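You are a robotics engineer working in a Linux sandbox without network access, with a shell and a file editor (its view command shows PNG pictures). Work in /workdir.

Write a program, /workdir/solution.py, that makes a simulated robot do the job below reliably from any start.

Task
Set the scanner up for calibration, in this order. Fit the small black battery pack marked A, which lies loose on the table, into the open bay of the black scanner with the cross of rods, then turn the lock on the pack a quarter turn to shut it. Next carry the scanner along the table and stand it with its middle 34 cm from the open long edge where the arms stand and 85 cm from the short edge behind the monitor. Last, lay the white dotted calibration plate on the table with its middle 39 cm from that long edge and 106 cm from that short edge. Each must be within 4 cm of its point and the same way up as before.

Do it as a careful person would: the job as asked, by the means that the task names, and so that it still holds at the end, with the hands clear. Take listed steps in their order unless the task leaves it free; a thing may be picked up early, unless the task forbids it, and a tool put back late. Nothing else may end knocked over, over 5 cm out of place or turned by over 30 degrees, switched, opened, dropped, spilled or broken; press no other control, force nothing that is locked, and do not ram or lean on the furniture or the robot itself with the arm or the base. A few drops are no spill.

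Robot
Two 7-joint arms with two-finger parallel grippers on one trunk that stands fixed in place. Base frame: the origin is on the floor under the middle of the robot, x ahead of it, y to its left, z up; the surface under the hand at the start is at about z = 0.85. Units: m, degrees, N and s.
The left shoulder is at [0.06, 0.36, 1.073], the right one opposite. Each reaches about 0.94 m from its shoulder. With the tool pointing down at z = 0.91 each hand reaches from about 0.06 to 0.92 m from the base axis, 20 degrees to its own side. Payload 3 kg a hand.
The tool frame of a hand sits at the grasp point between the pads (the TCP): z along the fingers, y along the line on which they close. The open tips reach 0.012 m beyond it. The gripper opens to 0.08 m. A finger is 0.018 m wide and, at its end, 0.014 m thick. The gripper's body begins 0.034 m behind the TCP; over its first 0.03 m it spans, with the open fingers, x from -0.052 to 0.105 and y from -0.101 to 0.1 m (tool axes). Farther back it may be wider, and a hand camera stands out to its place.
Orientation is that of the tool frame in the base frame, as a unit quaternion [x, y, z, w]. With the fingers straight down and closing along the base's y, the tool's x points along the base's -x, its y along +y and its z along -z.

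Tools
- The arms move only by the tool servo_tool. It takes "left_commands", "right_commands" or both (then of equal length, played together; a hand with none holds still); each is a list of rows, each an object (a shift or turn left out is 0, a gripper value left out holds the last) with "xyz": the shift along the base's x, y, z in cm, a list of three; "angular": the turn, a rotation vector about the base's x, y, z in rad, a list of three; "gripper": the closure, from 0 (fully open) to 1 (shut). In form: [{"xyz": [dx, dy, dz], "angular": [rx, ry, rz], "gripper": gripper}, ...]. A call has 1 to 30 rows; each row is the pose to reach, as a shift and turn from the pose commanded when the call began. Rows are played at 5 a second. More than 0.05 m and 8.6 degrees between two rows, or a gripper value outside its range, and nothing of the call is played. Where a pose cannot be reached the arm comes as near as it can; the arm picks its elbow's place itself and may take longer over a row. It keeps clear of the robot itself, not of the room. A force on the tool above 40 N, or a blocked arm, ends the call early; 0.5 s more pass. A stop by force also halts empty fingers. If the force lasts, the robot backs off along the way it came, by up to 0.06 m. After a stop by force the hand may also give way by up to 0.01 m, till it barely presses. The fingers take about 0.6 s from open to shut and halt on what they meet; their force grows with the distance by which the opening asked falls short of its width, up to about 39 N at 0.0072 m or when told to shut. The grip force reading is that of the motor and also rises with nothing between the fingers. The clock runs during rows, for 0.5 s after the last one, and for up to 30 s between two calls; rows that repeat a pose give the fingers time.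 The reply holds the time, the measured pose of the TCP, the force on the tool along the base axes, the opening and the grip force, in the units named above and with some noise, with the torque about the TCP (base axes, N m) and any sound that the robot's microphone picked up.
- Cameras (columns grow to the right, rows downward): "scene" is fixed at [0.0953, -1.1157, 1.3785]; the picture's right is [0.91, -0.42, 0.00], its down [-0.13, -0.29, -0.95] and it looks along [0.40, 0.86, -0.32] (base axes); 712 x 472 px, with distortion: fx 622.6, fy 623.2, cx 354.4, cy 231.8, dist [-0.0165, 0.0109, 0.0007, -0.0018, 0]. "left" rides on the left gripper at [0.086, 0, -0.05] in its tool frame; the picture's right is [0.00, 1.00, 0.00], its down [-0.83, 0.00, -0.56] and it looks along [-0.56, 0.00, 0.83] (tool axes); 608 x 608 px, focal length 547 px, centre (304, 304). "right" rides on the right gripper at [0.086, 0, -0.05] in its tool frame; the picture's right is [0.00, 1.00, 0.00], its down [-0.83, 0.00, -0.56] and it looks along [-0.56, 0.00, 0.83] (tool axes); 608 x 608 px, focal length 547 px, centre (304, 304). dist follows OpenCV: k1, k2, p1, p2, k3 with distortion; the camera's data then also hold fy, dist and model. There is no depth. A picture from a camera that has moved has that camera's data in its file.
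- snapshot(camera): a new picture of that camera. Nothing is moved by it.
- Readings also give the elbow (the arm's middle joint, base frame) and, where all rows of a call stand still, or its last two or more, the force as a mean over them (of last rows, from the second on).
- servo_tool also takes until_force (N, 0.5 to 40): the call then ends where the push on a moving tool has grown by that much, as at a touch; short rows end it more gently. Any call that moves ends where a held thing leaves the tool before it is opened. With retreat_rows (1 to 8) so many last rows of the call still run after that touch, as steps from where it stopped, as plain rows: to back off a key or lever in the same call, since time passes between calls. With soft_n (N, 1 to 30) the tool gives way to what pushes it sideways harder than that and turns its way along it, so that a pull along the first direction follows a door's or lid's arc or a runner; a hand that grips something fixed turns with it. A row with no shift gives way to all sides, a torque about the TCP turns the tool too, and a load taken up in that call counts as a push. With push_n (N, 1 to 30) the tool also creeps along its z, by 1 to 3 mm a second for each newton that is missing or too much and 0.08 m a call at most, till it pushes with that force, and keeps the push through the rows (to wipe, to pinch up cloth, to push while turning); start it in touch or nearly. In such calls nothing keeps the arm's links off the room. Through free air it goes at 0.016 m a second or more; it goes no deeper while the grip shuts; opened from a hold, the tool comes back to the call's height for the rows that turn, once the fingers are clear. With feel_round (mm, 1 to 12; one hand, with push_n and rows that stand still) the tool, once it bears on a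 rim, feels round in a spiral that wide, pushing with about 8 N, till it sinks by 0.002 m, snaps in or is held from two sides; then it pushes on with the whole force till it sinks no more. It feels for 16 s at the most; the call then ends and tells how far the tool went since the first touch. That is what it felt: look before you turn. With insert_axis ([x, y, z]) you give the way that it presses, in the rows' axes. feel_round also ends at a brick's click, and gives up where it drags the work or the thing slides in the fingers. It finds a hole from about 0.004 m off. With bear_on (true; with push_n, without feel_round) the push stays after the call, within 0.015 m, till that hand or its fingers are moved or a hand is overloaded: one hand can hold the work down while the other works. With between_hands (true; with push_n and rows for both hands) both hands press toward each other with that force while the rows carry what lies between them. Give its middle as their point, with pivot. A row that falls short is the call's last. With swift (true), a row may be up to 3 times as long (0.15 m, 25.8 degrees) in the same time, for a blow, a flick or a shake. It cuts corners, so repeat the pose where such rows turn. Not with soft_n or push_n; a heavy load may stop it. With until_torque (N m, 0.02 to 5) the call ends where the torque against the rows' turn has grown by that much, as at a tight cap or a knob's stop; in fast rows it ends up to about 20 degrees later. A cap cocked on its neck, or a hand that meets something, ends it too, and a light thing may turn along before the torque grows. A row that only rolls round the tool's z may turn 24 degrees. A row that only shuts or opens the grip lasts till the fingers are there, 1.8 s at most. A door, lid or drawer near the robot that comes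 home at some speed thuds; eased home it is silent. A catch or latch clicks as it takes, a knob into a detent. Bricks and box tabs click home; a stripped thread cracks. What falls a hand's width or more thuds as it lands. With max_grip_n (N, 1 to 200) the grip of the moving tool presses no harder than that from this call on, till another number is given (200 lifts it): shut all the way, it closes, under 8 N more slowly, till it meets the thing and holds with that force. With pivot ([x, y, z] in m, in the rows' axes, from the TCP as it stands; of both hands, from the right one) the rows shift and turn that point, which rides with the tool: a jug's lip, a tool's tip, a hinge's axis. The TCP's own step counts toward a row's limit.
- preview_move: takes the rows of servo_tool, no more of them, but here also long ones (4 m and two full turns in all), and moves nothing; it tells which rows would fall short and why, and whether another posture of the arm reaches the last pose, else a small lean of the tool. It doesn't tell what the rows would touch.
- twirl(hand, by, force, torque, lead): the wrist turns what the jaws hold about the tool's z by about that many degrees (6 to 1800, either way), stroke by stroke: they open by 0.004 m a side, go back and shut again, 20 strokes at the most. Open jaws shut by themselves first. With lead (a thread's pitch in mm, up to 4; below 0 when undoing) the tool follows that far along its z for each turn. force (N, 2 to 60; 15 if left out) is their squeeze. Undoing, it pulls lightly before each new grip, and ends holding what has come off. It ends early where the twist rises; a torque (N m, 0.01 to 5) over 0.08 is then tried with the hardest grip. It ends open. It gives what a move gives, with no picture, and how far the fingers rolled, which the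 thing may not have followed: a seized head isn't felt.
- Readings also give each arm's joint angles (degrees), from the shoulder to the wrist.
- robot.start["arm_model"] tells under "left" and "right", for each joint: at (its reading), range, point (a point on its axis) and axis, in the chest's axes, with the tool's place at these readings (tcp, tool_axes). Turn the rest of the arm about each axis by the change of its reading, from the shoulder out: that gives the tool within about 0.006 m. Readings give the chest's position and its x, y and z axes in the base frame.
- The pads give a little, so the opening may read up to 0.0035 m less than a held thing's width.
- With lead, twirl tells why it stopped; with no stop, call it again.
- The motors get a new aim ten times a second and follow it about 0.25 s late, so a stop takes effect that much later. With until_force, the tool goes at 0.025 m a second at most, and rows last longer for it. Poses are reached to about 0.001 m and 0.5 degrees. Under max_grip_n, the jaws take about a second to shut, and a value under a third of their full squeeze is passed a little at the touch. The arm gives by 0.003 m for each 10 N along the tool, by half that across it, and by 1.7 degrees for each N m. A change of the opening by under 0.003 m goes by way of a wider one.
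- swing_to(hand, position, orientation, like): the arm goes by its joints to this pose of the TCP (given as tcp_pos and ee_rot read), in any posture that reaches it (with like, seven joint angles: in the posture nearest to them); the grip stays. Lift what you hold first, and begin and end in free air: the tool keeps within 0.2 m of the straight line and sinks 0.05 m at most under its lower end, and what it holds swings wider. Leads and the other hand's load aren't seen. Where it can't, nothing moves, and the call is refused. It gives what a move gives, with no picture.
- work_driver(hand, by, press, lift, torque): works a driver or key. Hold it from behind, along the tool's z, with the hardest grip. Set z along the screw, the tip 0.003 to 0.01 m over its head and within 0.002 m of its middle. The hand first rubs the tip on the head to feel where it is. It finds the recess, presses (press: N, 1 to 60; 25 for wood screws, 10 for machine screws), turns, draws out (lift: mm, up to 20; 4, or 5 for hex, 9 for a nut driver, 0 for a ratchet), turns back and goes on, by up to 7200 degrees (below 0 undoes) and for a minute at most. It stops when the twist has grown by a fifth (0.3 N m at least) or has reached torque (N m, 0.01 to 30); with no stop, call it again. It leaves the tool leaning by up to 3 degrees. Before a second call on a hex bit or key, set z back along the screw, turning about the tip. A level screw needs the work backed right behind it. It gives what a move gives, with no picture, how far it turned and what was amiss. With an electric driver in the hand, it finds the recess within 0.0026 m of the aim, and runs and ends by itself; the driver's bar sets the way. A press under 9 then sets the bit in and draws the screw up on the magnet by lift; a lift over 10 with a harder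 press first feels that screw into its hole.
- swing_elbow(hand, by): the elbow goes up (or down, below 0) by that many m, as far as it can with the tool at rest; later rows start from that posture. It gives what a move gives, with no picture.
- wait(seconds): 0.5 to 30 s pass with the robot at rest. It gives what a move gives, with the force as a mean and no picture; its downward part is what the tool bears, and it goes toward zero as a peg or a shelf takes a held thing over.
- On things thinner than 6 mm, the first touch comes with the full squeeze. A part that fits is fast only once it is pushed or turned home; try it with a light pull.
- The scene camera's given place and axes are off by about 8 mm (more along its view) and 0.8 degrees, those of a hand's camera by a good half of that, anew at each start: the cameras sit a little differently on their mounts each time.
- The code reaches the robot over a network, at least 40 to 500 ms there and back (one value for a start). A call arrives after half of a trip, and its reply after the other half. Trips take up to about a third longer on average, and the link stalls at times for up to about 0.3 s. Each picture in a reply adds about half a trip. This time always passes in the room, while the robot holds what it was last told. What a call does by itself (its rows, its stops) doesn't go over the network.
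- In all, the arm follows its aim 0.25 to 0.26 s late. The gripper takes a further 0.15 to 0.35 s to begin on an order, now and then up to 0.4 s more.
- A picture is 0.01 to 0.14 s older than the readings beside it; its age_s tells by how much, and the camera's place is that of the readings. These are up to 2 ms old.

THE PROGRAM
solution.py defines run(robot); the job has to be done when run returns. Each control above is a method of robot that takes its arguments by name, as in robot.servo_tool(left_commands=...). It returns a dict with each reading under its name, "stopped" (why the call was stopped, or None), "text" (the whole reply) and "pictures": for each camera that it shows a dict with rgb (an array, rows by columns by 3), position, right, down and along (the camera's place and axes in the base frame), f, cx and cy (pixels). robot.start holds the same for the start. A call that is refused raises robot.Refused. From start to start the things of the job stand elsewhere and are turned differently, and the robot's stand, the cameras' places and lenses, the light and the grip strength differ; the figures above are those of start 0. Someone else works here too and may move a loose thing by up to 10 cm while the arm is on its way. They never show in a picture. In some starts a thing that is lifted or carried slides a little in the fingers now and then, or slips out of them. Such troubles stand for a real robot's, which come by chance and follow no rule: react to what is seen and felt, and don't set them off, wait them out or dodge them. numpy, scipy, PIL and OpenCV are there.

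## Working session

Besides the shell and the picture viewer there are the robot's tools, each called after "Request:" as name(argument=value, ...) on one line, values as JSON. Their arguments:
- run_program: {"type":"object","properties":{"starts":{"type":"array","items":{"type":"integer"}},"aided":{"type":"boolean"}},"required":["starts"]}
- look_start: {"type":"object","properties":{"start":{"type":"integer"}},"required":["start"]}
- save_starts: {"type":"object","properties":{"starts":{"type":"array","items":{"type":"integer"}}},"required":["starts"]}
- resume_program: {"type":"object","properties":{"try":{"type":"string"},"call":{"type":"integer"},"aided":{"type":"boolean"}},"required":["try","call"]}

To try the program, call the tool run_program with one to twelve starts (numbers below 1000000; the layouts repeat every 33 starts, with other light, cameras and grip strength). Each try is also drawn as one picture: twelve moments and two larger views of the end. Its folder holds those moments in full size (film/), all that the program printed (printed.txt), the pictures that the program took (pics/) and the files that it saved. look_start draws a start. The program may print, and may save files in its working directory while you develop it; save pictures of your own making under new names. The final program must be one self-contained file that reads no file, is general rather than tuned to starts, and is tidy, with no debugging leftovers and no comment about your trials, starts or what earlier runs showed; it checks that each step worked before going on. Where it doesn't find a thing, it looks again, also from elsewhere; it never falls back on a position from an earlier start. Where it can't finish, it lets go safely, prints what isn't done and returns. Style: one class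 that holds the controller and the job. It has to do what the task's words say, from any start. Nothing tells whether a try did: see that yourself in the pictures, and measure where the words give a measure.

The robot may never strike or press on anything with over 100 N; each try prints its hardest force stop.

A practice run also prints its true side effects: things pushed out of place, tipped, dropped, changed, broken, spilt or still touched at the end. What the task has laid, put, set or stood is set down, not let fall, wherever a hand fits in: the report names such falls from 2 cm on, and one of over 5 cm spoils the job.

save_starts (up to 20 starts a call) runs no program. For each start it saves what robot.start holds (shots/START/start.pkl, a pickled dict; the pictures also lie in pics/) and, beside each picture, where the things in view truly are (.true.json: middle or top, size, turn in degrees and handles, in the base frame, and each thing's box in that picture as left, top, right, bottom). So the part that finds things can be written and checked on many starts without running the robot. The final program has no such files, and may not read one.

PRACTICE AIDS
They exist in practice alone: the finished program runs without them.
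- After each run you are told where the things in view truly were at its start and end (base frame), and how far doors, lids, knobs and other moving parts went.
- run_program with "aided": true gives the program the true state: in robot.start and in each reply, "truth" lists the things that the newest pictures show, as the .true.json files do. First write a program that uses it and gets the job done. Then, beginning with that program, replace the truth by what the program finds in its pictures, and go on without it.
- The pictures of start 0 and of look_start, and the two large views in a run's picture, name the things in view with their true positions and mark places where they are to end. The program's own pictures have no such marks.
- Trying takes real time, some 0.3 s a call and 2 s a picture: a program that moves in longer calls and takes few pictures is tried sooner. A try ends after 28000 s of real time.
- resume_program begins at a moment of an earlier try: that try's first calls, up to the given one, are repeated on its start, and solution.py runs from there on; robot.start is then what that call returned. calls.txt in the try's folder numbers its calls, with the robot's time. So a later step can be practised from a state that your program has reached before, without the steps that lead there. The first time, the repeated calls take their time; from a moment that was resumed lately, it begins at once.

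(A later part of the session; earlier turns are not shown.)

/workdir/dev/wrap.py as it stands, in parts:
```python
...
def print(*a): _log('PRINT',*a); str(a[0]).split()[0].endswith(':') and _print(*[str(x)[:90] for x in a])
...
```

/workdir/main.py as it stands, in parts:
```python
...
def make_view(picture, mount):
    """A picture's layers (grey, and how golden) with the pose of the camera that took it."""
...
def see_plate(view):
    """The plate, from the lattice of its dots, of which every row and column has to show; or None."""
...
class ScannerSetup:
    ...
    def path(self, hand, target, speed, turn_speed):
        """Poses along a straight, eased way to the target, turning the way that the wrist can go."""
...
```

Request:
run_program(starts=[33020,33022,33023,33024,33026,33027,33028,33030,33031,512345,777001,904321])

```text
start 33020: the program ran to its end; ended at 289 s after 135 calls; force stops 0; side effects: none; picture: runs/021_start33020/film.png
truly, at the start (base frame, m): laser scanner middle [0.667, 0.346, 0.939], turned -155.0 degrees; scanner battery lock middle [0.55, 0.039, 0.885], turned to 90.0 degrees (shut 0.0, open 90.0); scanning table middle top [0.725, -0.12, 0.85], turned 0.0 degrees; calibration plate middle [0.593, -0.283, 0.858], turned -49.0 degrees; scanning table near end top [0.73, -0.28, 0.85], turned 0.0 degrees; upright monitor middle [0.59, 0.661, 1.185], turned 0.0 degrees; battery pack middle [0.55, 0.05, 0.865], turned 0.0 degrees; pressed steel rail middle [0.92, -0.038, 0.937], turned -2.0 degrees
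truly, at the end (base frame, m): laser scanner middle [0.685, -0.07, 0.939], turned 56.0 degrees; scanner battery lock middle [0.652, -0.048, 0.992], turned to 0.0 degrees (shut 0.0, open 90.0); scanning table middle top [0.725, -0.12, 0.85], turned 0.0 degrees; calibration plate middle [0.74, -0.273, 0.858], turned -48.0 degrees; scanning table near end top [0.73, -0.28, 0.85], turned 0.0 degrees; upright monitor middle [0.59, 0.661, 1.185], turned 0.0 degrees; scan button middle [0.672, -0.6, 0.904], slid to -0.0 (shut 0.0, open 0.003); clear button middle [0.672, -0.645, 0.904], slid to -0.0 (shut 0.0, open 0.003); mode dial middle [0.722, -0.62, 0.911], turned to -55.0 degrees (shut -55.0, open 55.0); print button middle [0.672, -0.69, 0.904], slid to -0.0 (shut 0.0, open 0.003); light button middle [0.672, -0.735, 0.904], slid to -0.0 (shut 0.0, open 0.003); main switch middle [0.725, -0.73, 0.911], turned to 90.0 degrees (shut 0.0, open 90.0)
truly, parts that move: scanner battery lock turns from 0 (shut) to 90 (open) degrees: 90 at the start, -0 to 90 on the way, 0 at the end; scan button slides from 0 (shut) to 3 (open) mm: -0 at the start, -0 to -0 on the way, -0 at the end; mode dial turns from -55 (shut) to 55 (open) degrees: -55 at the start, -55 to -55 on the way, -55 at the end; gauge lifting lever turns from 0 (shut) to 70 (open) degrees: -0 at the start, -0 to -0 on the way, -0 at the end; zero button slides from 0 (shut) to 3 (open) mm: -0 at the start, -0 to -0 on the way, -0 at the end; cell top drawer slides from 0 (shut) to 400 (open) mm: 0 at the start, 0 to 0 on the way, 0 at the end; clear button slides from 0 (shut) to 3 (open) mm: -0 at the start, -0 to -0 on the way, -0 at the end; print button slides from 0 (shut) to 3 (open) mm: -0 at the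 start, -0 to -0 on the way, -0 at the end
place_scanner: the scanner slipped out of the fingers
place_scanner: stopped in row 16 (left hand): the force on the tool changed by as much as was asked; the commanded pose now lies on the row's line, as far along as the tool got
Done: the pack is locked in, and the scanner and the plate are at their points.

start 33022: the program ran to its end; ended at 260 s after 104 calls; force stops 0; side effects: none; picture: runs/021_start33022/film.png
truly, at the start (base frame, m): laser scanner middle [0.705, 0.294, 0.939], turned -119.0 degrees; scanner battery lock middle [0.6, -0.011, 0.885], turned to 90.0 degrees (shut 0.0, open 90.0); scanning table middle top [0.775, -0.17, 0.85], turned 0.0 degrees; calibration plate middle [0.689, -0.326, 0.858], turned 90.0 degrees; scanning table near end top [0.78, -0.33, 0.85], turned 0.0 degrees; battery pack middle [0.6, 0.0, 0.865], turned 0.0 degrees; upright monitor middle [0.64, 0.611, 1.185], turned 0.0 degrees
truly, at the end (base frame, m): laser scanner middle [0.729, -0.116, 0.939], turned 54.0 degrees; scanner battery lock middle [0.697, -0.092, 0.992], turned to 0.0 degrees (shut 0.0, open 90.0); scanning table middle top [0.775, -0.17, 0.85], turned 0.0 degrees; calibration plate middle [0.786, -0.328, 0.858], turned 91.0 degrees; scanning table near end top [0.78, -0.33, 0.85], turned 0.0 degrees; upright monitor middle [0.64, 0.611, 1.185], turned 0.0 degrees; scan button middle [0.722, -0.65, 0.904], slid to -0.0 (shut 0.0, open 0.003); clear button middle [0.722, -0.695, 0.904], slid to -0.0 (shut 0.0, open 0.003); mode dial middle [0.772, -0.67, 0.911], turned to -55.0 degrees (shut -55.0, open 55.0)
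truly, parts that move: scanner battery lock turns from 0 (shut) to 90 (open) degrees: 90 at the start, -0 to 90 on the way, 0 at the end; scan button slides from 0 (shut) to 3 (open) mm: -0 at the start, -0 to -0 on the way, -0 at the end; mode dial turns from -55 (shut) to 55 (open) degrees: -55 at the start, -55 to -55 on the way, -55 at the end; zero button slides from 0 (shut) to 3 (open) mm: -0 at the start, -0 to -0 on the way, -0 at the end; gauge plunger slides from 0 (shut) to 28 (open) mm: -0 at the start, -0 to -0 on the way, -0 at the end; cell top drawer slides from 0 (shut) to 400 (open) mm: 0 at the start, 0 to 0 on the way, 0 at the end; clear button slides from 0 (shut) to 3 (open) mm: -0 at the start, -0 to -0 on the way, -0 at the end
Done: the pack is locked in, and the scanner and the plate are at their points.

start 33023: the program ran to its end; ended at 252 s after 103 calls; force stops 0; side effects: none; picture: runs/021_start33023/film.png
truly, at the start (base frame, m): laser scanner middle [0.751, 0.313, 0.939], turned 38.0 degrees; scanner battery lock middle [0.6, -0.011, 0.885], turned to 90.0 degrees (shut 0.0, open 90.0); scanning table middle top [0.775, -0.17, 0.85], turned 0.0 degrees; calibration plate middle [0.875, -0.449, 0.858], turned -167.0 degrees; scanning table near end top [0.78, -0.33, 0.85], turned 0.0 degrees; upright monitor middle [0.64, 0.611, 1.185], turned 0.0 degrees; battery pack middle [0.6, 0.0, 0.865], turned 0.0 degrees; scan button middle [0.722, -0.65, 0.904], slid to -0.0 (shut 0.0, open 0.003)
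truly, at the end (base frame, m): laser scanner middle [0.727, -0.118, 0.939], turned 54.0 degrees; scanner battery lock middle [0.695, -0.094, 0.992], turned to 0.0 degrees (shut 0.0, open 90.0); scanning table middle top [0.775, -0.17, 0.85], turned 0.0 degrees; calibration plate middle [0.778, -0.337, 0.858], turned -167.0 degrees; scanning table near end top [0.78, -0.33, 0.85], turned 0.0 degrees; upright monitor middle [0.64, 0.611, 1.185], turned 0.0 degrees; scan button middle [0.722, -0.65, 0.904], slid to -0.0 (shut 0.0, open 0.003); clear button middle [0.722, -0.695, 0.904], slid to -0.0 (shut 0.0, open 0.003)
truly, parts that move: scanner battery lock turns from 0 (shut) to 90 (open) degrees: 90 at the start, -0 to 90 on the way, 0 at the end; scan button slides from 0 (shut) to 3 (open) mm: -0 at the start, -0 to -0 on the way, -0 at the end; mode dial turns from -55 (shut) to 55 (open) degrees: -55 at the start, -55 to -55 on the way, -55 at the end; zero button slides from 0 (shut) to 3 (open) mm: -0 at the start, -0 to -0 on the way, -0 at the end; gauge plunger slides from 0 (shut) to 28 (open) mm: -0 at the start, -0 to -0 on the way, -0 at the end; rotary table switch turns from 0 (shut) to 90 (open) degrees: 0 at the start, 0 to 0 on the way, 0 at the end; cell top drawer slides from 0 (shut) to 400 (open) mm: 0 at the start, 0 to 0 on the way, 0 at the end; rotary table platter turns from 0 (shut) to 360 (open) degrees: 0 at the start, 0 to 0 on the way, 0 at the end
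Done: the pack is locked in, and the scanner and the plate are at their points.

start 33024: the program ran to its end; ended at 222 s after 106 calls; force stops 0; side effects: none; picture: runs/021_start33024/film.png
truly, at the start (base frame, m): laser scanner middle [0.768, 0.419, 0.939], turned 109.0 degrees; scanner battery lock middle [0.6, 0.089, 0.885], turned to 90.0 degrees (shut 0.0, open 90.0); scanning table middle top [0.775, -0.07, 0.85], turned 0.0 degrees; calibration plate middle [0.55, -0.342, 0.858], turned 178.0 degrees; scanning table near end top [0.78, -0.23, 0.85], turned 0.0 degrees; upright monitor middle [0.64, 0.711, 1.185], turned 0.0 degrees; battery pack middle [0.6, 0.1, 0.865], turned 0.0 degrees
truly, at the end (base frame, m): laser scanner middle [0.727, -0.021, 0.939], turned 61.0 degrees; scanner battery lock middle [0.693, -0.002, 0.992], turned to 0.0 degrees (shut 0.0, open 90.0); calibration plate middle [0.781, -0.232, 0.858], turned 178.0 degrees; scanning table near end top [0.78, -0.23, 0.85], turned 0.0 degrees; upright monitor middle [0.64, 0.711, 1.185], turned 0.0 degrees; scan button middle [0.722, -0.55, 0.904], slid to -0.0 (shut 0.0, open 0.003); clear button middle [0.722, -0.595, 0.904], slid to -0.0 (shut 0.0, open 0.003); print button middle [0.722, -0.64, 0.904], slid to -0.0 (shut 0.0, open 0.003); mode dial middle [0.772, -0.57, 0.911], turned to -55.0 degrees (shut -55.0, open 55.0); light button middle [0.722, -0.685, 0.904], slid to -0.0 (shut 0.0, open 0.003); emergency stop button middle [0.725, -0.748, 0.925], slid to 0.0 (shut 0.0, open 0.008)
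truly, parts that move: scanner battery lock turns from 0 (shut) to 90 (open) degrees: 90 at the start, -0 to 90 on the way, 0 at the end; scan button slides from 0 (shut) to 3 (open) mm: -0 at the start, -0 to -0 on the way, -0 at the end; mode dial turns from -55 (shut) to 55 (open) degrees: -55 at the start, -55 to -55 on the way, -55 at the end; clear button slides from 0 (shut) to 3 (open) mm: -0 at the start, -0 to -0 on the way, -0 at the end; print button slides from 0 (shut) to 3 (open) mm: -0 at the start, -0 to -0 on the way, -0 at the end; cell top drawer slides from 0 (shut) to 400 (open) mm: 0 at the start, 0 to 0 on the way, 0 at the end; cell middle drawer slides from 0 (shut) to 400 (open) mm: 0 at the start, 0 to 0 on the way, 0 at the end; gauge plunger slides from 0 (shut) to 28 (open) mm: -0 at the start, -0 to -0 on the way, -0 at the end
Done: the pack is locked in, and the scanner and the plate are at their points.

start 33026: the program ran to its end; ended at 391 s after 186 calls; force stops 0; side effects: none; picture: runs/021_start33026/film.png
truly, at the start (base frame, m): laser scanner middle [0.763, 0.368, 0.939], turned 140.0 degrees; scanner battery lock middle [0.6, 0.039, 0.885], turned to 90.0 degrees (shut 0.0, open 90.0); scanning table middle top [0.775, -0.12, 0.85], turned 0.0 degrees; calibration plate middle [0.722, -0.434, 0.858], turned 176.0 degrees; scanning table near end top [0.78, -0.28, 0.85], turned 0.0 degrees; battery pack middle [0.6, 0.05, 0.865], turned 0.0 degrees; upright monitor middle [0.64, 0.661, 1.185], turned 0.0 degrees
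truly, at the end (base frame, m): laser scanner middle [0.733, -0.07, 0.939], turned 58.0 degrees; scanner battery lock middle [0.7, -0.05, 0.992], turned to 1.2 degrees (shut 0.0, open 90.0); scanning table middle top [0.775, -0.12, 0.85], turned 0.0 degrees; calibration plate middle [0.781, -0.276, 0.858], turned 175.0 degrees; scanning table near end top [0.78, -0.28, 0.85], turned 0.0 degrees; upright monitor middle [0.64, 0.661, 1.185], turned 0.0 degrees; scan button middle [0.722, -0.6, 0.904], slid to -0.0 (shut 0.0, open 0.003); clear button middle [0.722, -0.645, 0.904], slid to -0.0 (shut 0.0, open 0.003); print button middle [0.722, -0.69, 0.904], slid to -0.0 (shut 0.0, open 0.003); mode dial middle [0.772, -0.62, 0.911], turned to -55.0 degrees (shut -55.0, open 55.0)
truly, parts that move: scanner battery lock turns from 0 (shut) to 90 (open) degrees: 90 at the start, -0 to 90 on the way, 1.2 at the end; scan button slides from 0 (shut) to 3 (open) mm: -0 at the start, -0 to -0 on the way, -0 at the end; mode dial turns from -55 (shut) to 55 (open) degrees: -55 at the start, -55 to -55 on the way, -55 at the end; zero button slides from 0 (shut) to 3 (open) mm: -0 at the start, -0 to -0 on the way, -0 at the end; clear button slides from 0 (shut) to 3 (open) mm: -0 at the start, -0 to -0 on the way, -0 at the end; print button slides from 0 (shut) to 3 (open) mm: -0 at the start, -0 to -0 on the way, -0 at the end; main switch turns from 0 (shut) to 90 (open) degrees: 90 at the start, 90 to 90 on the way, 90 at the end; gauge plunger slides from 0 (shut) to 28 (open) mm: -0 at the start, -0 to -0 on the way, -0 at the end
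fit_pack: the pack slipped out of the fingers
fit_pack: the pack slipped out of the fingers
fit_pack: the pack slipped out of the fingers
place_scanner: stopped in row 3 (left hand): the force on the tool changed by as much as was asked; the commanded pose now lies on the row's line, as far along as the tool got
place_scanner: stopped in row 15 (left hand): the force on the tool changed by as much as was asked; the commanded pose now lies on the row's line, as far along as the tool got
place_scanner: stopped in row 27 (left hand): the force on the tool changed by as much as was asked; the commanded pose now lies on the row's line, as far along as the tool got
Done: the pack is locked in, and the scanner and the plate are at their points.

start 33027: the program ran to its end; ended at 268 s after 106 calls; force stops 0; side effects: none; picture: runs/021_start33027/film.png
truly, at the start (base frame, m): laser scanner middle [0.751, 0.419, 0.939], turned -137.0 degrees; scanner battery lock middle [0.6, 0.089, 0.885], turned to 90.0 degrees (shut 0.0, open 90.0); scanning table middle top [0.775, -0.07, 0.85], turned 0.0 degrees; calibration plate middle [0.892, -0.335, 0.858], turned 114.0 degrees; scanning table near end top [0.78, -0.23, 0.85], turned 0.0 degrees; battery pack middle [0.6, 0.1, 0.865], turned 0.0 degrees; upright monitor middle [0.64, 0.711, 1.185], turned 0.0 degrees
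truly, at the end (base frame, m): laser scanner middle [0.732, -0.019, 0.939], turned 60.0 degrees; scanner battery lock middle [0.697, 0.0, 0.992], turned to 0.0 degrees (shut 0.0, open 90.0); scanning table middle top [0.775, -0.07, 0.85], turned 0.0 degrees; calibration plate middle [0.788, -0.227, 0.858], turned 112.0 degrees; scanning table near end top [0.78, -0.23, 0.85], turned 0.0 degrees; upright monitor middle [0.64, 0.711, 1.185], turned 0.0 degrees; scan button middle [0.722, -0.55, 0.904], slid to -0.0 (shut 0.0, open 0.003); clear button middle [0.722, -0.595, 0.904], slid to -0.0 (shut 0.0, open 0.003); print button middle [0.722, -0.64, 0.904], slid to -0.0 (shut 0.0, open 0.003); mode dial middle [0.772, -0.57, 0.911], turned to -55.0 degrees (shut -55.0, open 55.0); light button middle [0.722, -0.685, 0.904], slid to -0.0 (shut 0.0, open 0.003); emergency stop button middle [0.725, -0.748, 0.925], slid to 0.0 (shut 0.0, open 0.008)
truly, parts that move: scanner battery lock turns from 0 (shut) to 90 (open) degrees: 90 at the start, -0 to 90 on the way, 0 at the end; scan button slides from 0 (shut) to 3 (open) mm: -0 at the start, -0 to -0 on the way, -0 at the end; clear button slides from 0 (shut) to 3 (open) mm: -0 at the start, -0 to -0 on the way, -0 at the end; print button slides from 0 (shut) to 3 (open) mm: -0 at the start, -0 to -0 on the way, -0 at the end; mode dial turns from -55 (shut) to 55 (open) degrees: -55 at the start, -55 to -55 on the way, -55 at the end; light button slides from 0 (shut) to 3 (open) mm: -0 at the start, -0 to -0 on the way, -0 at the end; emergency stop button slides from 0 (shut) to 8 (open) mm: 0 at the start, 0 to 0 on the way, 0 at the end; zero button slides from 0 (shut) to 3 (open) mm: -0 at the start,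 -0 to -0 on the way, -0 at the end
Done: the pack is locked in, and the scanner and the plate are at their points.

start 33028: the program ran to its end; ended at 255 s after 104 calls; force stops 0; side effects: none; picture: runs/021_start33028/film.png
truly, at the start (base frame, m): laser scanner middle [0.757, 0.388, 0.939], turned -149.0 degrees; scanner battery lock middle [0.6, 0.089, 0.885], turned to 90.0 degrees (shut 0.0, open 90.0); scanning table middle top [0.775, -0.07, 0.85], turned 0.0 degrees; calibration plate middle [0.616, -0.285, 0.858], turned -113.0 degrees; scanning table near end top [0.78, -0.23, 0.85], turned 0.0 degrees; battery pack middle [0.6, 0.1, 0.865], turned 0.0 degrees
truly, at the end (base frame, m): laser scanner middle [0.733, -0.021, 0.939], turned 60.0 degrees; scanner battery lock middle [0.698, -0.002, 0.992], turned to 0.0 degrees (shut 0.0, open 90.0); calibration plate middle [0.783, -0.225, 0.858], turned -113.0 degrees; scanning table near end top [0.78, -0.23, 0.85], turned 0.0 degrees; scan button middle [0.722, -0.55, 0.904], slid to -0.0 (shut 0.0, open 0.003); clear button middle [0.722, -0.595, 0.904], slid to -0.0 (shut 0.0, open 0.003); print button middle [0.722, -0.64, 0.904], slid to -0.0 (shut 0.0, open 0.003); mode dial middle [0.772, -0.57, 0.911], turned to -55.0 degrees (shut -55.0, open 55.0); light button middle [0.722, -0.685, 0.904], slid to -0.0 (shut 0.0, open 0.003); emergency stop button middle [0.725, -0.748, 0.925], slid to 0.0 (shut 0.0, open 0.008)
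truly, parts that move: scanner battery lock turns from 0 (shut) to 90 (open) degrees: 90 at the start, -0 to 90 on the way, 0 at the end; scan button slides from 0 (shut) to 3 (open) mm: -0 at the start, -0 to -0 on the way, -0 at the end; clear button slides from 0 (shut) to 3 (open) mm: -0 at the start, -0 to -0 on the way, -0 at the end; print button slides from 0 (shut) to 3 (open) mm: -0 at the start, -0 to -0 on the way, -0 at the end; mode dial turns from -55 (shut) to 55 (open) degrees: -55 at the start, -55 to -55 on the way, -55 at the end; light button slides from 0 (shut) to 3 (open) mm: -0 at the start, -0 to -0 on the way, -0 at the end; gauge lifting lever turns from 0 (shut) to 70 (open) degrees: -0 at the start, -0 to -0 on the way, -0 at the end; emergency stop button slides from 0 (shut) to 8 (open) mm: 0 at the start, 0 to 0 on the way, 0 at the end
Done: the pack is locked in, and the scanner and the plate are at their points.

start 33030: the program ran to its end; ended at 262 s after 103 calls; force stops 0; side effects: none; picture: runs/021_start33030/film.png
truly, at the start (base frame, m): laser scanner middle [0.724, 0.375, 0.939], turned 114.0 degrees; scanner battery lock middle [0.6, 0.039, 0.885], turned to 90.0 degrees (shut 0.0, open 90.0); scanning table middle top [0.775, -0.12, 0.85], turned 0.0 degrees; calibration plate middle [0.668, -0.401, 0.858], turned 155.0 degrees; scanning table near end top [0.78, -0.28, 0.85], turned 0.0 degrees; battery pack middle [0.6, 0.05, 0.865], turned 0.0 degrees
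truly, at the end (base frame, m): laser scanner middle [0.729, -0.07, 0.939], turned 57.0 degrees; scanner battery lock middle [0.696, -0.049, 0.992], turned to 0.0 degrees (shut 0.0, open 90.0); scanning table middle top [0.775, -0.12, 0.85], turned 0.0 degrees; calibration plate middle [0.786, -0.282, 0.858], turned 155.0 degrees; scanning table near end top [0.78, -0.28, 0.85], turned 0.0 degrees; upright monitor middle [0.64, 0.661, 1.185], turned 0.0 degrees; scan button middle [0.722, -0.6, 0.904], slid to -0.0 (shut 0.0, open 0.003); clear button middle [0.722, -0.645, 0.904], slid to -0.0 (shut 0.0, open 0.003); print button middle [0.722, -0.69, 0.904], slid to -0.0 (shut 0.0, open 0.003); mode dial middle [0.772, -0.62, 0.911], turned to -55.0 degrees (shut -55.0, open 55.0)
truly, parts that move: scanner battery lock turns from 0 (shut) to 90 (open) degrees: 90 at the start, -0 to 90 on the way, 0 at the end; scan button slides from 0 (shut) to 3 (open) mm: -0 at the start, -0 to -0 on the way, -0 at the end; mode dial turns from -55 (shut) to 55 (open) degrees: -55 at the start, -55 to -55 on the way, -55 at the end; clear button slides from 0 (shut) to 3 (open) mm: -0 at the start, -0 to -0 on the way, -0 at the end; print button slides from 0 (shut) to 3 (open) mm: -0 at the start, -0 to -0 on the way, -0 at the end
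Done: the pack is locked in, and the scanner and the plate are at their points.

start 33031: the program ran to its end; ended at 232 s after 102 calls; force stops 0; side effects: none; picture: runs/021_start33031/film.png
truly, at the start (base frame, m): laser scanner middle [0.7, 0.329, 0.939], turned 57.0 degrees; scanner battery lock middle [0.55, 0.039, 0.885], turned to 90.0 degrees (shut 0.0, open 90.0); scanning table middle top [0.725, -0.12, 0.85], turned 0.0 degrees; calibration plate middle [0.655, -0.323, 0.858], turned 158.0 degrees; scanning table near end top [0.73, -0.28, 0.85], turned 0.0 degrees; upright monitor middle [0.59, 0.661, 1.185], turned 0.0 degrees; battery pack middle [0.55, 0.05, 0.865], turned 0.0 degrees
truly, at the end (base frame, m): laser scanner middle [0.682, -0.07, 0.939], turned 56.0 degrees; scanner battery lock middle [0.649, -0.048, 0.992], turned to 0.0 degrees (shut 0.0, open 90.0); scanning table middle top [0.725, -0.12, 0.85], turned 0.0 degrees; calibration plate middle [0.737, -0.282, 0.858], turned 158.0 degrees; scanning table near end top [0.73, -0.28, 0.85], turned 0.0 degrees; upright monitor middle [0.59, 0.661, 1.185], turned 0.0 degrees; scan button middle [0.672, -0.6, 0.904], slid to -0.0 (shut 0.0, open 0.003); clear button middle [0.672, -0.645, 0.904], slid to -0.0 (shut 0.0, open 0.003); mode dial middle [0.722, -0.62, 0.911], turned to -55.0 degrees (shut -55.0, open 55.0); print button middle [0.672, -0.69, 0.904], slid to -0.0 (shut 0.0, open 0.003); light button middle [0.672, -0.735, 0.904], slid to -0.0 (shut 0.0, open 0.003); main switch middle [0.725, -0.73, 0.911], turned to 90.0 degrees (shut 0.0, open 90.0)
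truly, parts that move: scanner battery lock turns from 0 (shut) to 90 (open) degrees: 90 at the start, -0 to 90 on the way, 0 at the end; scan button slides from 0 (shut) to 3 (open) mm: -0 at the start, -0 to -0 on the way, -0 at the end; mode dial turns from -55 (shut) to 55 (open) degrees: -55 at the start, -55 to -55 on the way, -55 at the end; clear button slides from 0 (shut) to 3 (open) mm: -0 at the start, -0 to -0 on the way, -0 at the end; print button slides from 0 (shut) to 3 (open) mm: -0 at the start, -0 to -0 on the way, -0 at the end; light button slides from 0 (shut) to 3 (open) mm: -0 at the start, -0 to -0 on the way, -0 at the end; main switch turns from 0 (shut) to 90 (open) degrees: 90 at the start, 90 to 90 on the way, 90 at the end
Done: the pack is locked in, and the scanner and the plate are at their points.

start 512345: the program ran to its end; ended at 273 s after 103 calls; force stops 0; side effects: none; picture: runs/021_start512345/film.png
truly, at the start (base frame, m): laser scanner middle [0.667, 0.346, 0.939], turned -155.0 degrees; scanner battery lock middle [0.55, 0.039, 0.885], turned to 90.0 degrees (shut 0.0, open 90.0); scanning table middle top [0.725, -0.12, 0.85], turned 0.0 degrees; calibration plate middle [0.593, -0.283, 0.858], turned -49.0 degrees; scanning table near end top [0.73, -0.28, 0.85], turned 0.0 degrees; upright monitor middle [0.59, 0.661, 1.185], turned 0.0 degrees; battery pack middle [0.55, 0.05, 0.865], turned 0.0 degrees
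truly, at the end (base frame, m): laser scanner middle [0.68, -0.072, 0.939], turned 55.0 degrees; scanner battery lock middle [0.648, -0.05, 0.992], turned to 0.2 degrees (shut 0.0, open 90.0); calibration plate middle [0.728, -0.276, 0.858], turned -49.0 degrees; scanning table near end top [0.73, -0.28, 0.85], turned 0.0 degrees; upright monitor middle [0.59, 0.661, 1.185], turned 0.0 degrees; scan button middle [0.672, -0.6, 0.904], slid to -0.0 (shut 0.0, open 0.003); clear button middle [0.672, -0.645, 0.904], slid to -0.0 (shut 0.0, open 0.003); mode dial middle [0.722, -0.62, 0.911], turned to -55.0 degrees (shut -55.0, open 55.0); print button middle [0.672, -0.69, 0.904], slid to -0.0 (shut 0.0, open 0.003); light button middle [0.672, -0.735, 0.904], slid to -0.0 (shut 0.0, open 0.003); main switch middle [0.725, -0.73, 0.911], turned to 90.0 degrees (shut 0.0, open 90.0); emergency stop button middle [0.675, -0.798, 0.925], slid to 0.0 (shut 0.0, open 0.008)
truly, parts that move: scanner battery lock turns from 0 (shut) to 90 (open) degrees: 90 at the start, 0.2 to 90 on the way, 0.2 at the end; scan button slides from 0 (shut) to 3 (open) mm: -0 at the start, -0 to -0 on the way, -0 at the end; clear button slides from 0 (shut) to 3 (open) mm: -0 at the start, -0 to -0 on the way, -0 at the end; mode dial turns from -55 (shut) to 55 (open) degrees: -55 at the start, -55 to -55 on the way, -55 at the end; print button slides from 0 (shut) to 3 (open) mm: -0 at the start, -0 to -0 on the way, -0 at the end; light button slides from 0 (shut) to 3 (open) mm: -0 at the start, -0 to -0 on the way, -0 at the end; main switch turns from 0 (shut) to 90 (open) degrees: 90 at the start, 90 to 90 on the way, 90 at the end; emergency stop button slides from 0 (shut) to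 8 (open) mm: 0 at the start, 0 to 0 on the way, 0 at the end
Done: the pack is locked in, and the scanner and the plate are at their points.

start 777001: the program ran to its end; ended at 238 s after 106 calls; force stops 0; side effects: none; picture: runs/021_start777001/film.png
truly, at the start (base frame, m): laser scanner middle [0.759, 0.362, 0.939], turned -126.0 degrees; scanner battery lock middle [0.6, 0.039, 0.885], turned to 90.0 degrees (shut 0.0, open 90.0); scanning table middle top [0.775, -0.12, 0.85], turned 0.0 degrees; calibration plate middle [0.701, -0.469, 0.858], turned -106.0 degrees; scanning table near end top [0.78, -0.28, 0.85], turned 0.0 degrees; upright monitor middle [0.64, 0.661, 1.185], turned 0.0 degrees; battery pack middle [0.6, 0.05, 0.865], turned 0.0 degrees
truly, at the end (base frame, m): laser scanner middle [0.733, -0.07, 0.939], turned 57.0 degrees; scanner battery lock middle [0.699, -0.049, 0.992], turned to 0.0 degrees (shut 0.0, open 90.0); scanning table middle top [0.775, -0.12, 0.85], turned 0.0 degrees; calibration plate middle [0.781, -0.28, 0.858], turned -106.0 degrees; scanning table near end top [0.78, -0.28, 0.85], turned 0.0 degrees; upright monitor middle [0.64, 0.661, 1.185], turned 0.0 degrees; scan button middle [0.722, -0.6, 0.904], slid to -0.0 (shut 0.0, open 0.003); clear button middle [0.722, -0.645, 0.904], slid to -0.0 (shut 0.0, open 0.003); print button middle [0.722, -0.69, 0.904], slid to -0.0 (shut 0.0, open 0.003); mode dial middle [0.772, -0.62, 0.911], turned to -55.0 degrees (shut -55.0, open 55.0); light button middle [0.722, -0.735, 0.904], slid to -0.0 (shut 0.0, open 0.003)
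truly, parts that move: scanner battery lock turns from 0 (shut) to 90 (open) degrees: 90 at the start, -0 to 90 on the way, 0 at the end; scan button slides from 0 (shut) to 3 (open) mm: -0 at the start, -0 to -0 on the way, -0 at the end; clear button slides from 0 (shut) to 3 (open) mm: -0 at the start, -0 to -0 on the way, -0 at the end; print button slides from 0 (shut) to 3 (open) mm: -0 at the start, -0 to -0 on the way, -0 at the end; mode dial turns from -55 (shut) to 55 (open) degrees: -55 at the start, -55 to -55 on the way, -55 at the end; gauge lifting lever turns from 0 (shut) to 70 (open) degrees: -0 at the start, -0 to -0 on the way, -0 at the end; zero button slides from 0 (shut) to 3 (open) mm: -0 at the start, -0 to -0 on the way, -0 at the end; main switch turns from 0 (shut) to 90 (open) degrees: 90 at the start, 90 to 90 on the way, 90 at the end
Done: the pack is locked in, and the scanner and the plate are at their points.

start 904321: the program ran to its end; ended at 265 s after 122 calls; force stops 0; side effects: none; picture: runs/021_start904321/film.png
truly, at the start (base frame, m): laser scanner middle [0.705, 0.294, 0.939], turned -119.0 degrees; scanner battery lock middle [0.6, -0.011, 0.885], turned to 90.0 degrees (shut 0.0, open 90.0); scanning table middle top [0.775, -0.17, 0.85], turned 0.0 degrees; calibration plate middle [0.689, -0.326, 0.858], turned 90.0 degrees; scanning table near end top [0.78, -0.33, 0.85], turned 0.0 degrees; upright monitor middle [0.64, 0.611, 1.185], turned 0.0 degrees; battery pack middle [0.6, 0.0, 0.865], turned 0.0 degrees
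truly, at the end (base frame, m): laser scanner middle [0.726, -0.119, 0.939], turned 54.0 degrees; scanner battery lock middle [0.694, -0.096, 0.992], turned to 0.0 degrees (shut 0.0, open 90.0); scanning table middle top [0.775, -0.17, 0.85], turned 0.0 degrees; calibration plate middle [0.774, -0.331, 0.858], turned 91.0 degrees; scanning table near end top [0.78, -0.33, 0.85], turned 0.0 degrees; upright monitor middle [0.64, 0.611, 1.185], turned 0.0 degrees; scan button middle [0.722, -0.65, 0.904], slid to -0.0 (shut 0.0, open 0.003); clear button middle [0.722, -0.695, 0.904], slid to -0.0 (shut 0.0, open 0.003)
truly, parts that move: scanner battery lock turns from 0 (shut) to 90 (open) degrees: 90 at the start, -0 to 90 on the way, 0 at the end; scan button slides from 0 (shut) to 3 (open) mm: -0 at the start, -0 to -0 on the way, -0 at the end; mode dial turns from -55 (shut) to 55 (open) degrees: -55 at the start, -55 to -55 on the way, -55 at the end; zero button slides from 0 (shut) to 3 (open) mm: -0 at the start, -0 to -0 on the way, -0 at the end; gauge plunger slides from 0 (shut) to 28 (open) mm: -0 at the start, -0 to -0 on the way, -0 at the end; cell top drawer slides from 0 (shut) to 400 (open) mm: 0 at the start, 0 to 0 on the way, 0 at the end; clear button slides from 0 (shut) to 3 (open) mm: -0 at the start, -0 to -0 on the way, -0 at the end
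place_scanner: stopped in row 3 (left hand): the force on the tool changed by as much as was asked; the commanded pose now lies on the row's line, as far along as the tool got
Done: the pack is locked in, and the scanner and the plate are at their points.
```

```bash
cd /workdir && cmp solution.py runs/021_start904321/solution.py && cmp solution.py runs/019_start100/solution.py && echo same; grep -n "open(\|truth\|pickle\|print(" solution.py
python3 - <<'E'
import glob,json,sys; sys.path[:0]=['.']
from main import *
import PIL.Image as I
np.set_printoptions(precision=3,suppress=True)
for d in sorted(glob.glob('runs/019_*')+glob.glob('runs/02[01]_*')):
    L=[l[:48] for l in open(d+'/printed.txt').read().splitlines() if l and not l.startswith('Done')]
    if L:
        C=[l.split() for l in open(d+'/calls.txt') if l[0].isdigit()]; t=[float(c[1]) for c in C]
        print(d[5:],L); print('    after waits:',[(c[0],[round(t[i+k+1]-t[i+k],1) for k in range(-1,2)]) for i,c in enumerate(C) if c[3]=='wait'])
for f in sorted(glob.glob('runs/020_start33014/pics/1*_right.json')):
    d=json.load(open(f)); d['rgb']=np.array(I.open(f[:-4]+'png').convert('RGB')); p=see_plate(make_view(d,np.eye(4))); print(f[-14:],None if p is None else p[:2,3])
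E
```

```text
same
464:def match_print(first, second, plane, radius):
506:        matches = {(i, j): match_print(moved[i], moved[j], plane, radius)
1007:                print(f"{step.__name__}: {setback}")
1018:            print("Not done:", "; ".join(task for _, task in steps))
1020:            print("Done: the pack is locked in, and the scanner and the plate are at their points.")
019_start124 ['place_scanner: stopped in row 20 (left hand): th']
    after waits: [('70', [1.7, 1.3, 1.6]), ('72', [1.6, 5.4, 5.2]), ('77', [1.2, 1.5, 3.4])]
019_start128 ['fit_pack: the pack slipped out of the fingers', 'fit_pack: the pack slipped out of the fingers']
    after waits: [('36', [1.2, 1.9, 3.6]), ('53', [1.2, 1.8, 4.5]), ('101', [1.8, 2.5, 1.7]), ('103', [1.7, 6.7, 6.5])]
019_start131 ['place_scanner: stopped in row 20 (left hand): th']
    after waits: [('69', [1.7, 1.6, 1.7]), ('71', [1.7, 6.8, 6.8]), ('75', [1.3, 1.7, 3.4]), ('89', [1.8, 1.5, 1.8]), ('91', [1.8, 3.3, 3.4])]
019_start143 ['lay_plate: the fingers found no plate']
    after waits: [('69', [1.9, 2.1, 2.0]), ('71', [2.0, 5.5, 5.4]), ('92', [1.4, 3.3, 3.3])]
020_start33002 ['fit_pack: the pack slipped out of the fingers']
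    after waits: [('41', [1.4, 1.9, 1.9]), ('90', [1.9, 4.3, 1.9]), ('92', [1.9, 6.1, 6.1])]
020_start33014 ['lay_plate: the fingers found no plate']
    after waits: [('71', [1.6, 1.8, 1.6]), ('73', [1.6, 7.4, 6.7]), ('93', [1.1, 3.0, 2.2])]
020_start33016 ['place_scanner: stopped in row 10 (left hand): th', 'place_scanner: the scanner slipped out of the fi']
    after waits: [('72', [1.8, 2.8, 1.9]), ('74', [1.9, 2.9, 1.3]), ('76', [1.3, 2.0, 3.6]), ('90', [1.3, 1.8, 3.4]), ('104', [1.8, 1.7, 1.8]), ('106', [1.8, 6.5, 6.4])]
021_start33020 ['place_scanner: the scanner slipped out of the fi', 'place_scanner: stopped in row 16 (left hand): th']
    after waits: [('71', [1.1, 1.6, 3.4]), ('85', [1.6, 1.8, 1.6]), ('87', [1.6, 3.8, 1.1]), ('89', [1.1, 1.5, 3.2]), ('103', [1.5, 1.4, 1.6]), ('105', [1.6, 5.6, 5.6])]
021_start33026 ['fit_pack: the pack slipped out of the fingers', 'fit_pack: the pack slipped out of the fingers', 'fit_pack: the pack slipped out of the fingers', 'place_scanner: stopped in row 3 (left hand): the', 'place_scanner: stopped in row 15 (left hand): th', 'place_scanner: stopped in row 27 (left hand): th']
    after waits: [('36', [1.1, 1.7, 3.3]), ('53', [1.1, 1.7, 1.8]), ('69', [1.1, 1.7, 4.6]), ('117', [1.6, 2.6, 1.7]), ('119', [1.7, 1.2, 1.2]), ('121', [1.2, 1.8, 3.5]), ('135', [1.6, 1.5, 1.7]), ('137', [1.7, 5.5, 3.7]), ('140', [1.2, 1.6, 3.3]), ('154', [1.7, 1.4, 1.7]), ('156', [1.7, 6.2, 6.2]), ('159', [1.1, 2.9, 1.7])]
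021_start904321 ['place_scanner: stopped in row 3 (left hand): the']
    after waits: [('72', [1.6, 2.3, 1.6]), ('74', [1.6, 1.3, 1.1]), ('76', [1.1, 1.6, 3.2]), ('90', [1.6, 1.5, 1.7]), ('92', [1.7, 6.4, 6.4])]
110_right.json [ 0.688 -0.337]
114_right.json [ 0.688 -0.336]
123_right.json [ 0.596 -0.338]
126_right.json [ 0.596 -0.337]
138_right.json [ 0.779 -0.23 ]
```

View /workdir/runs/021_start33026/film.png

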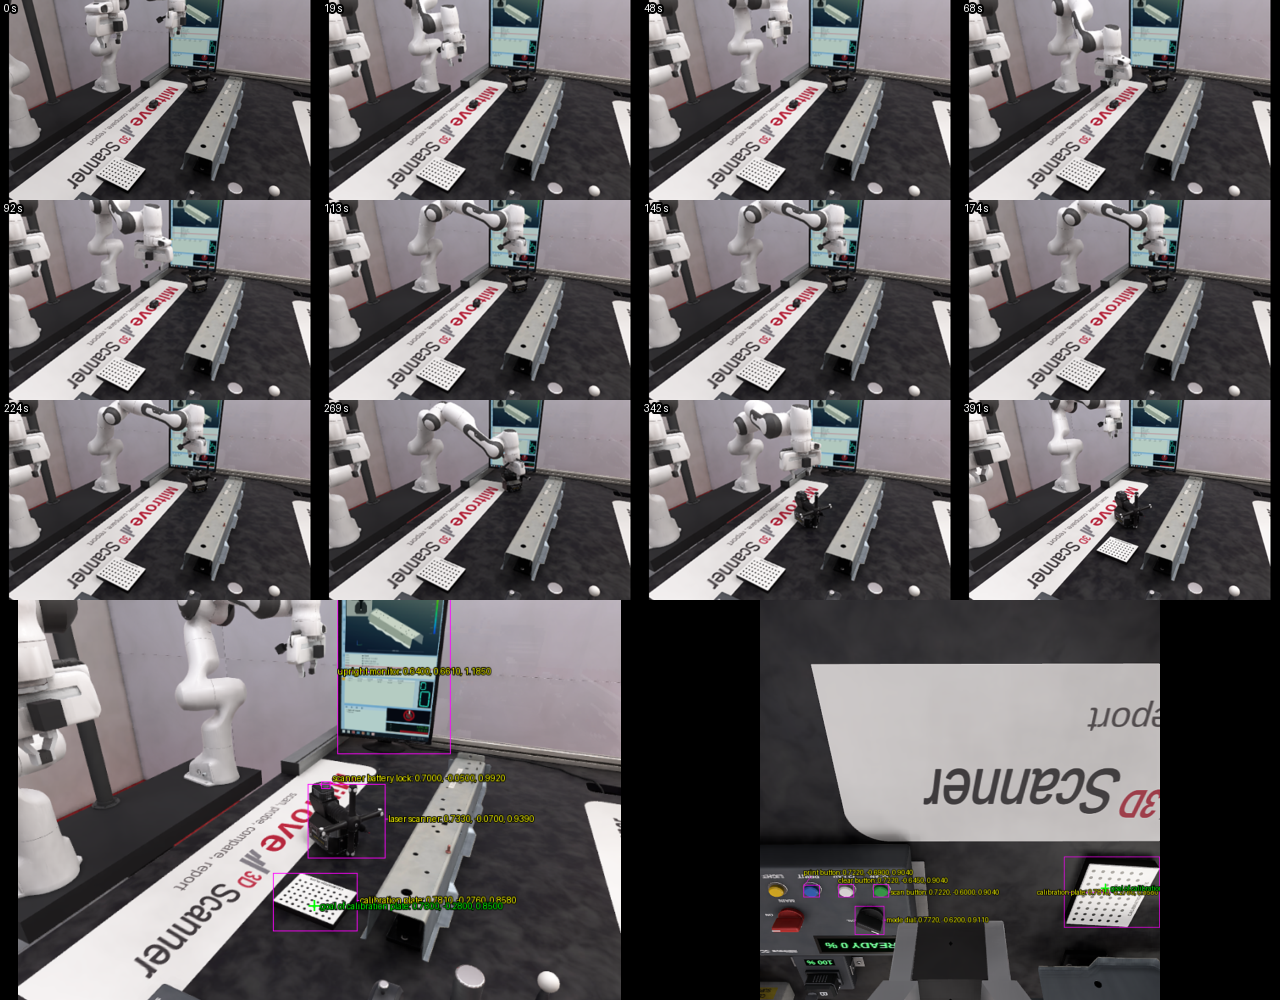

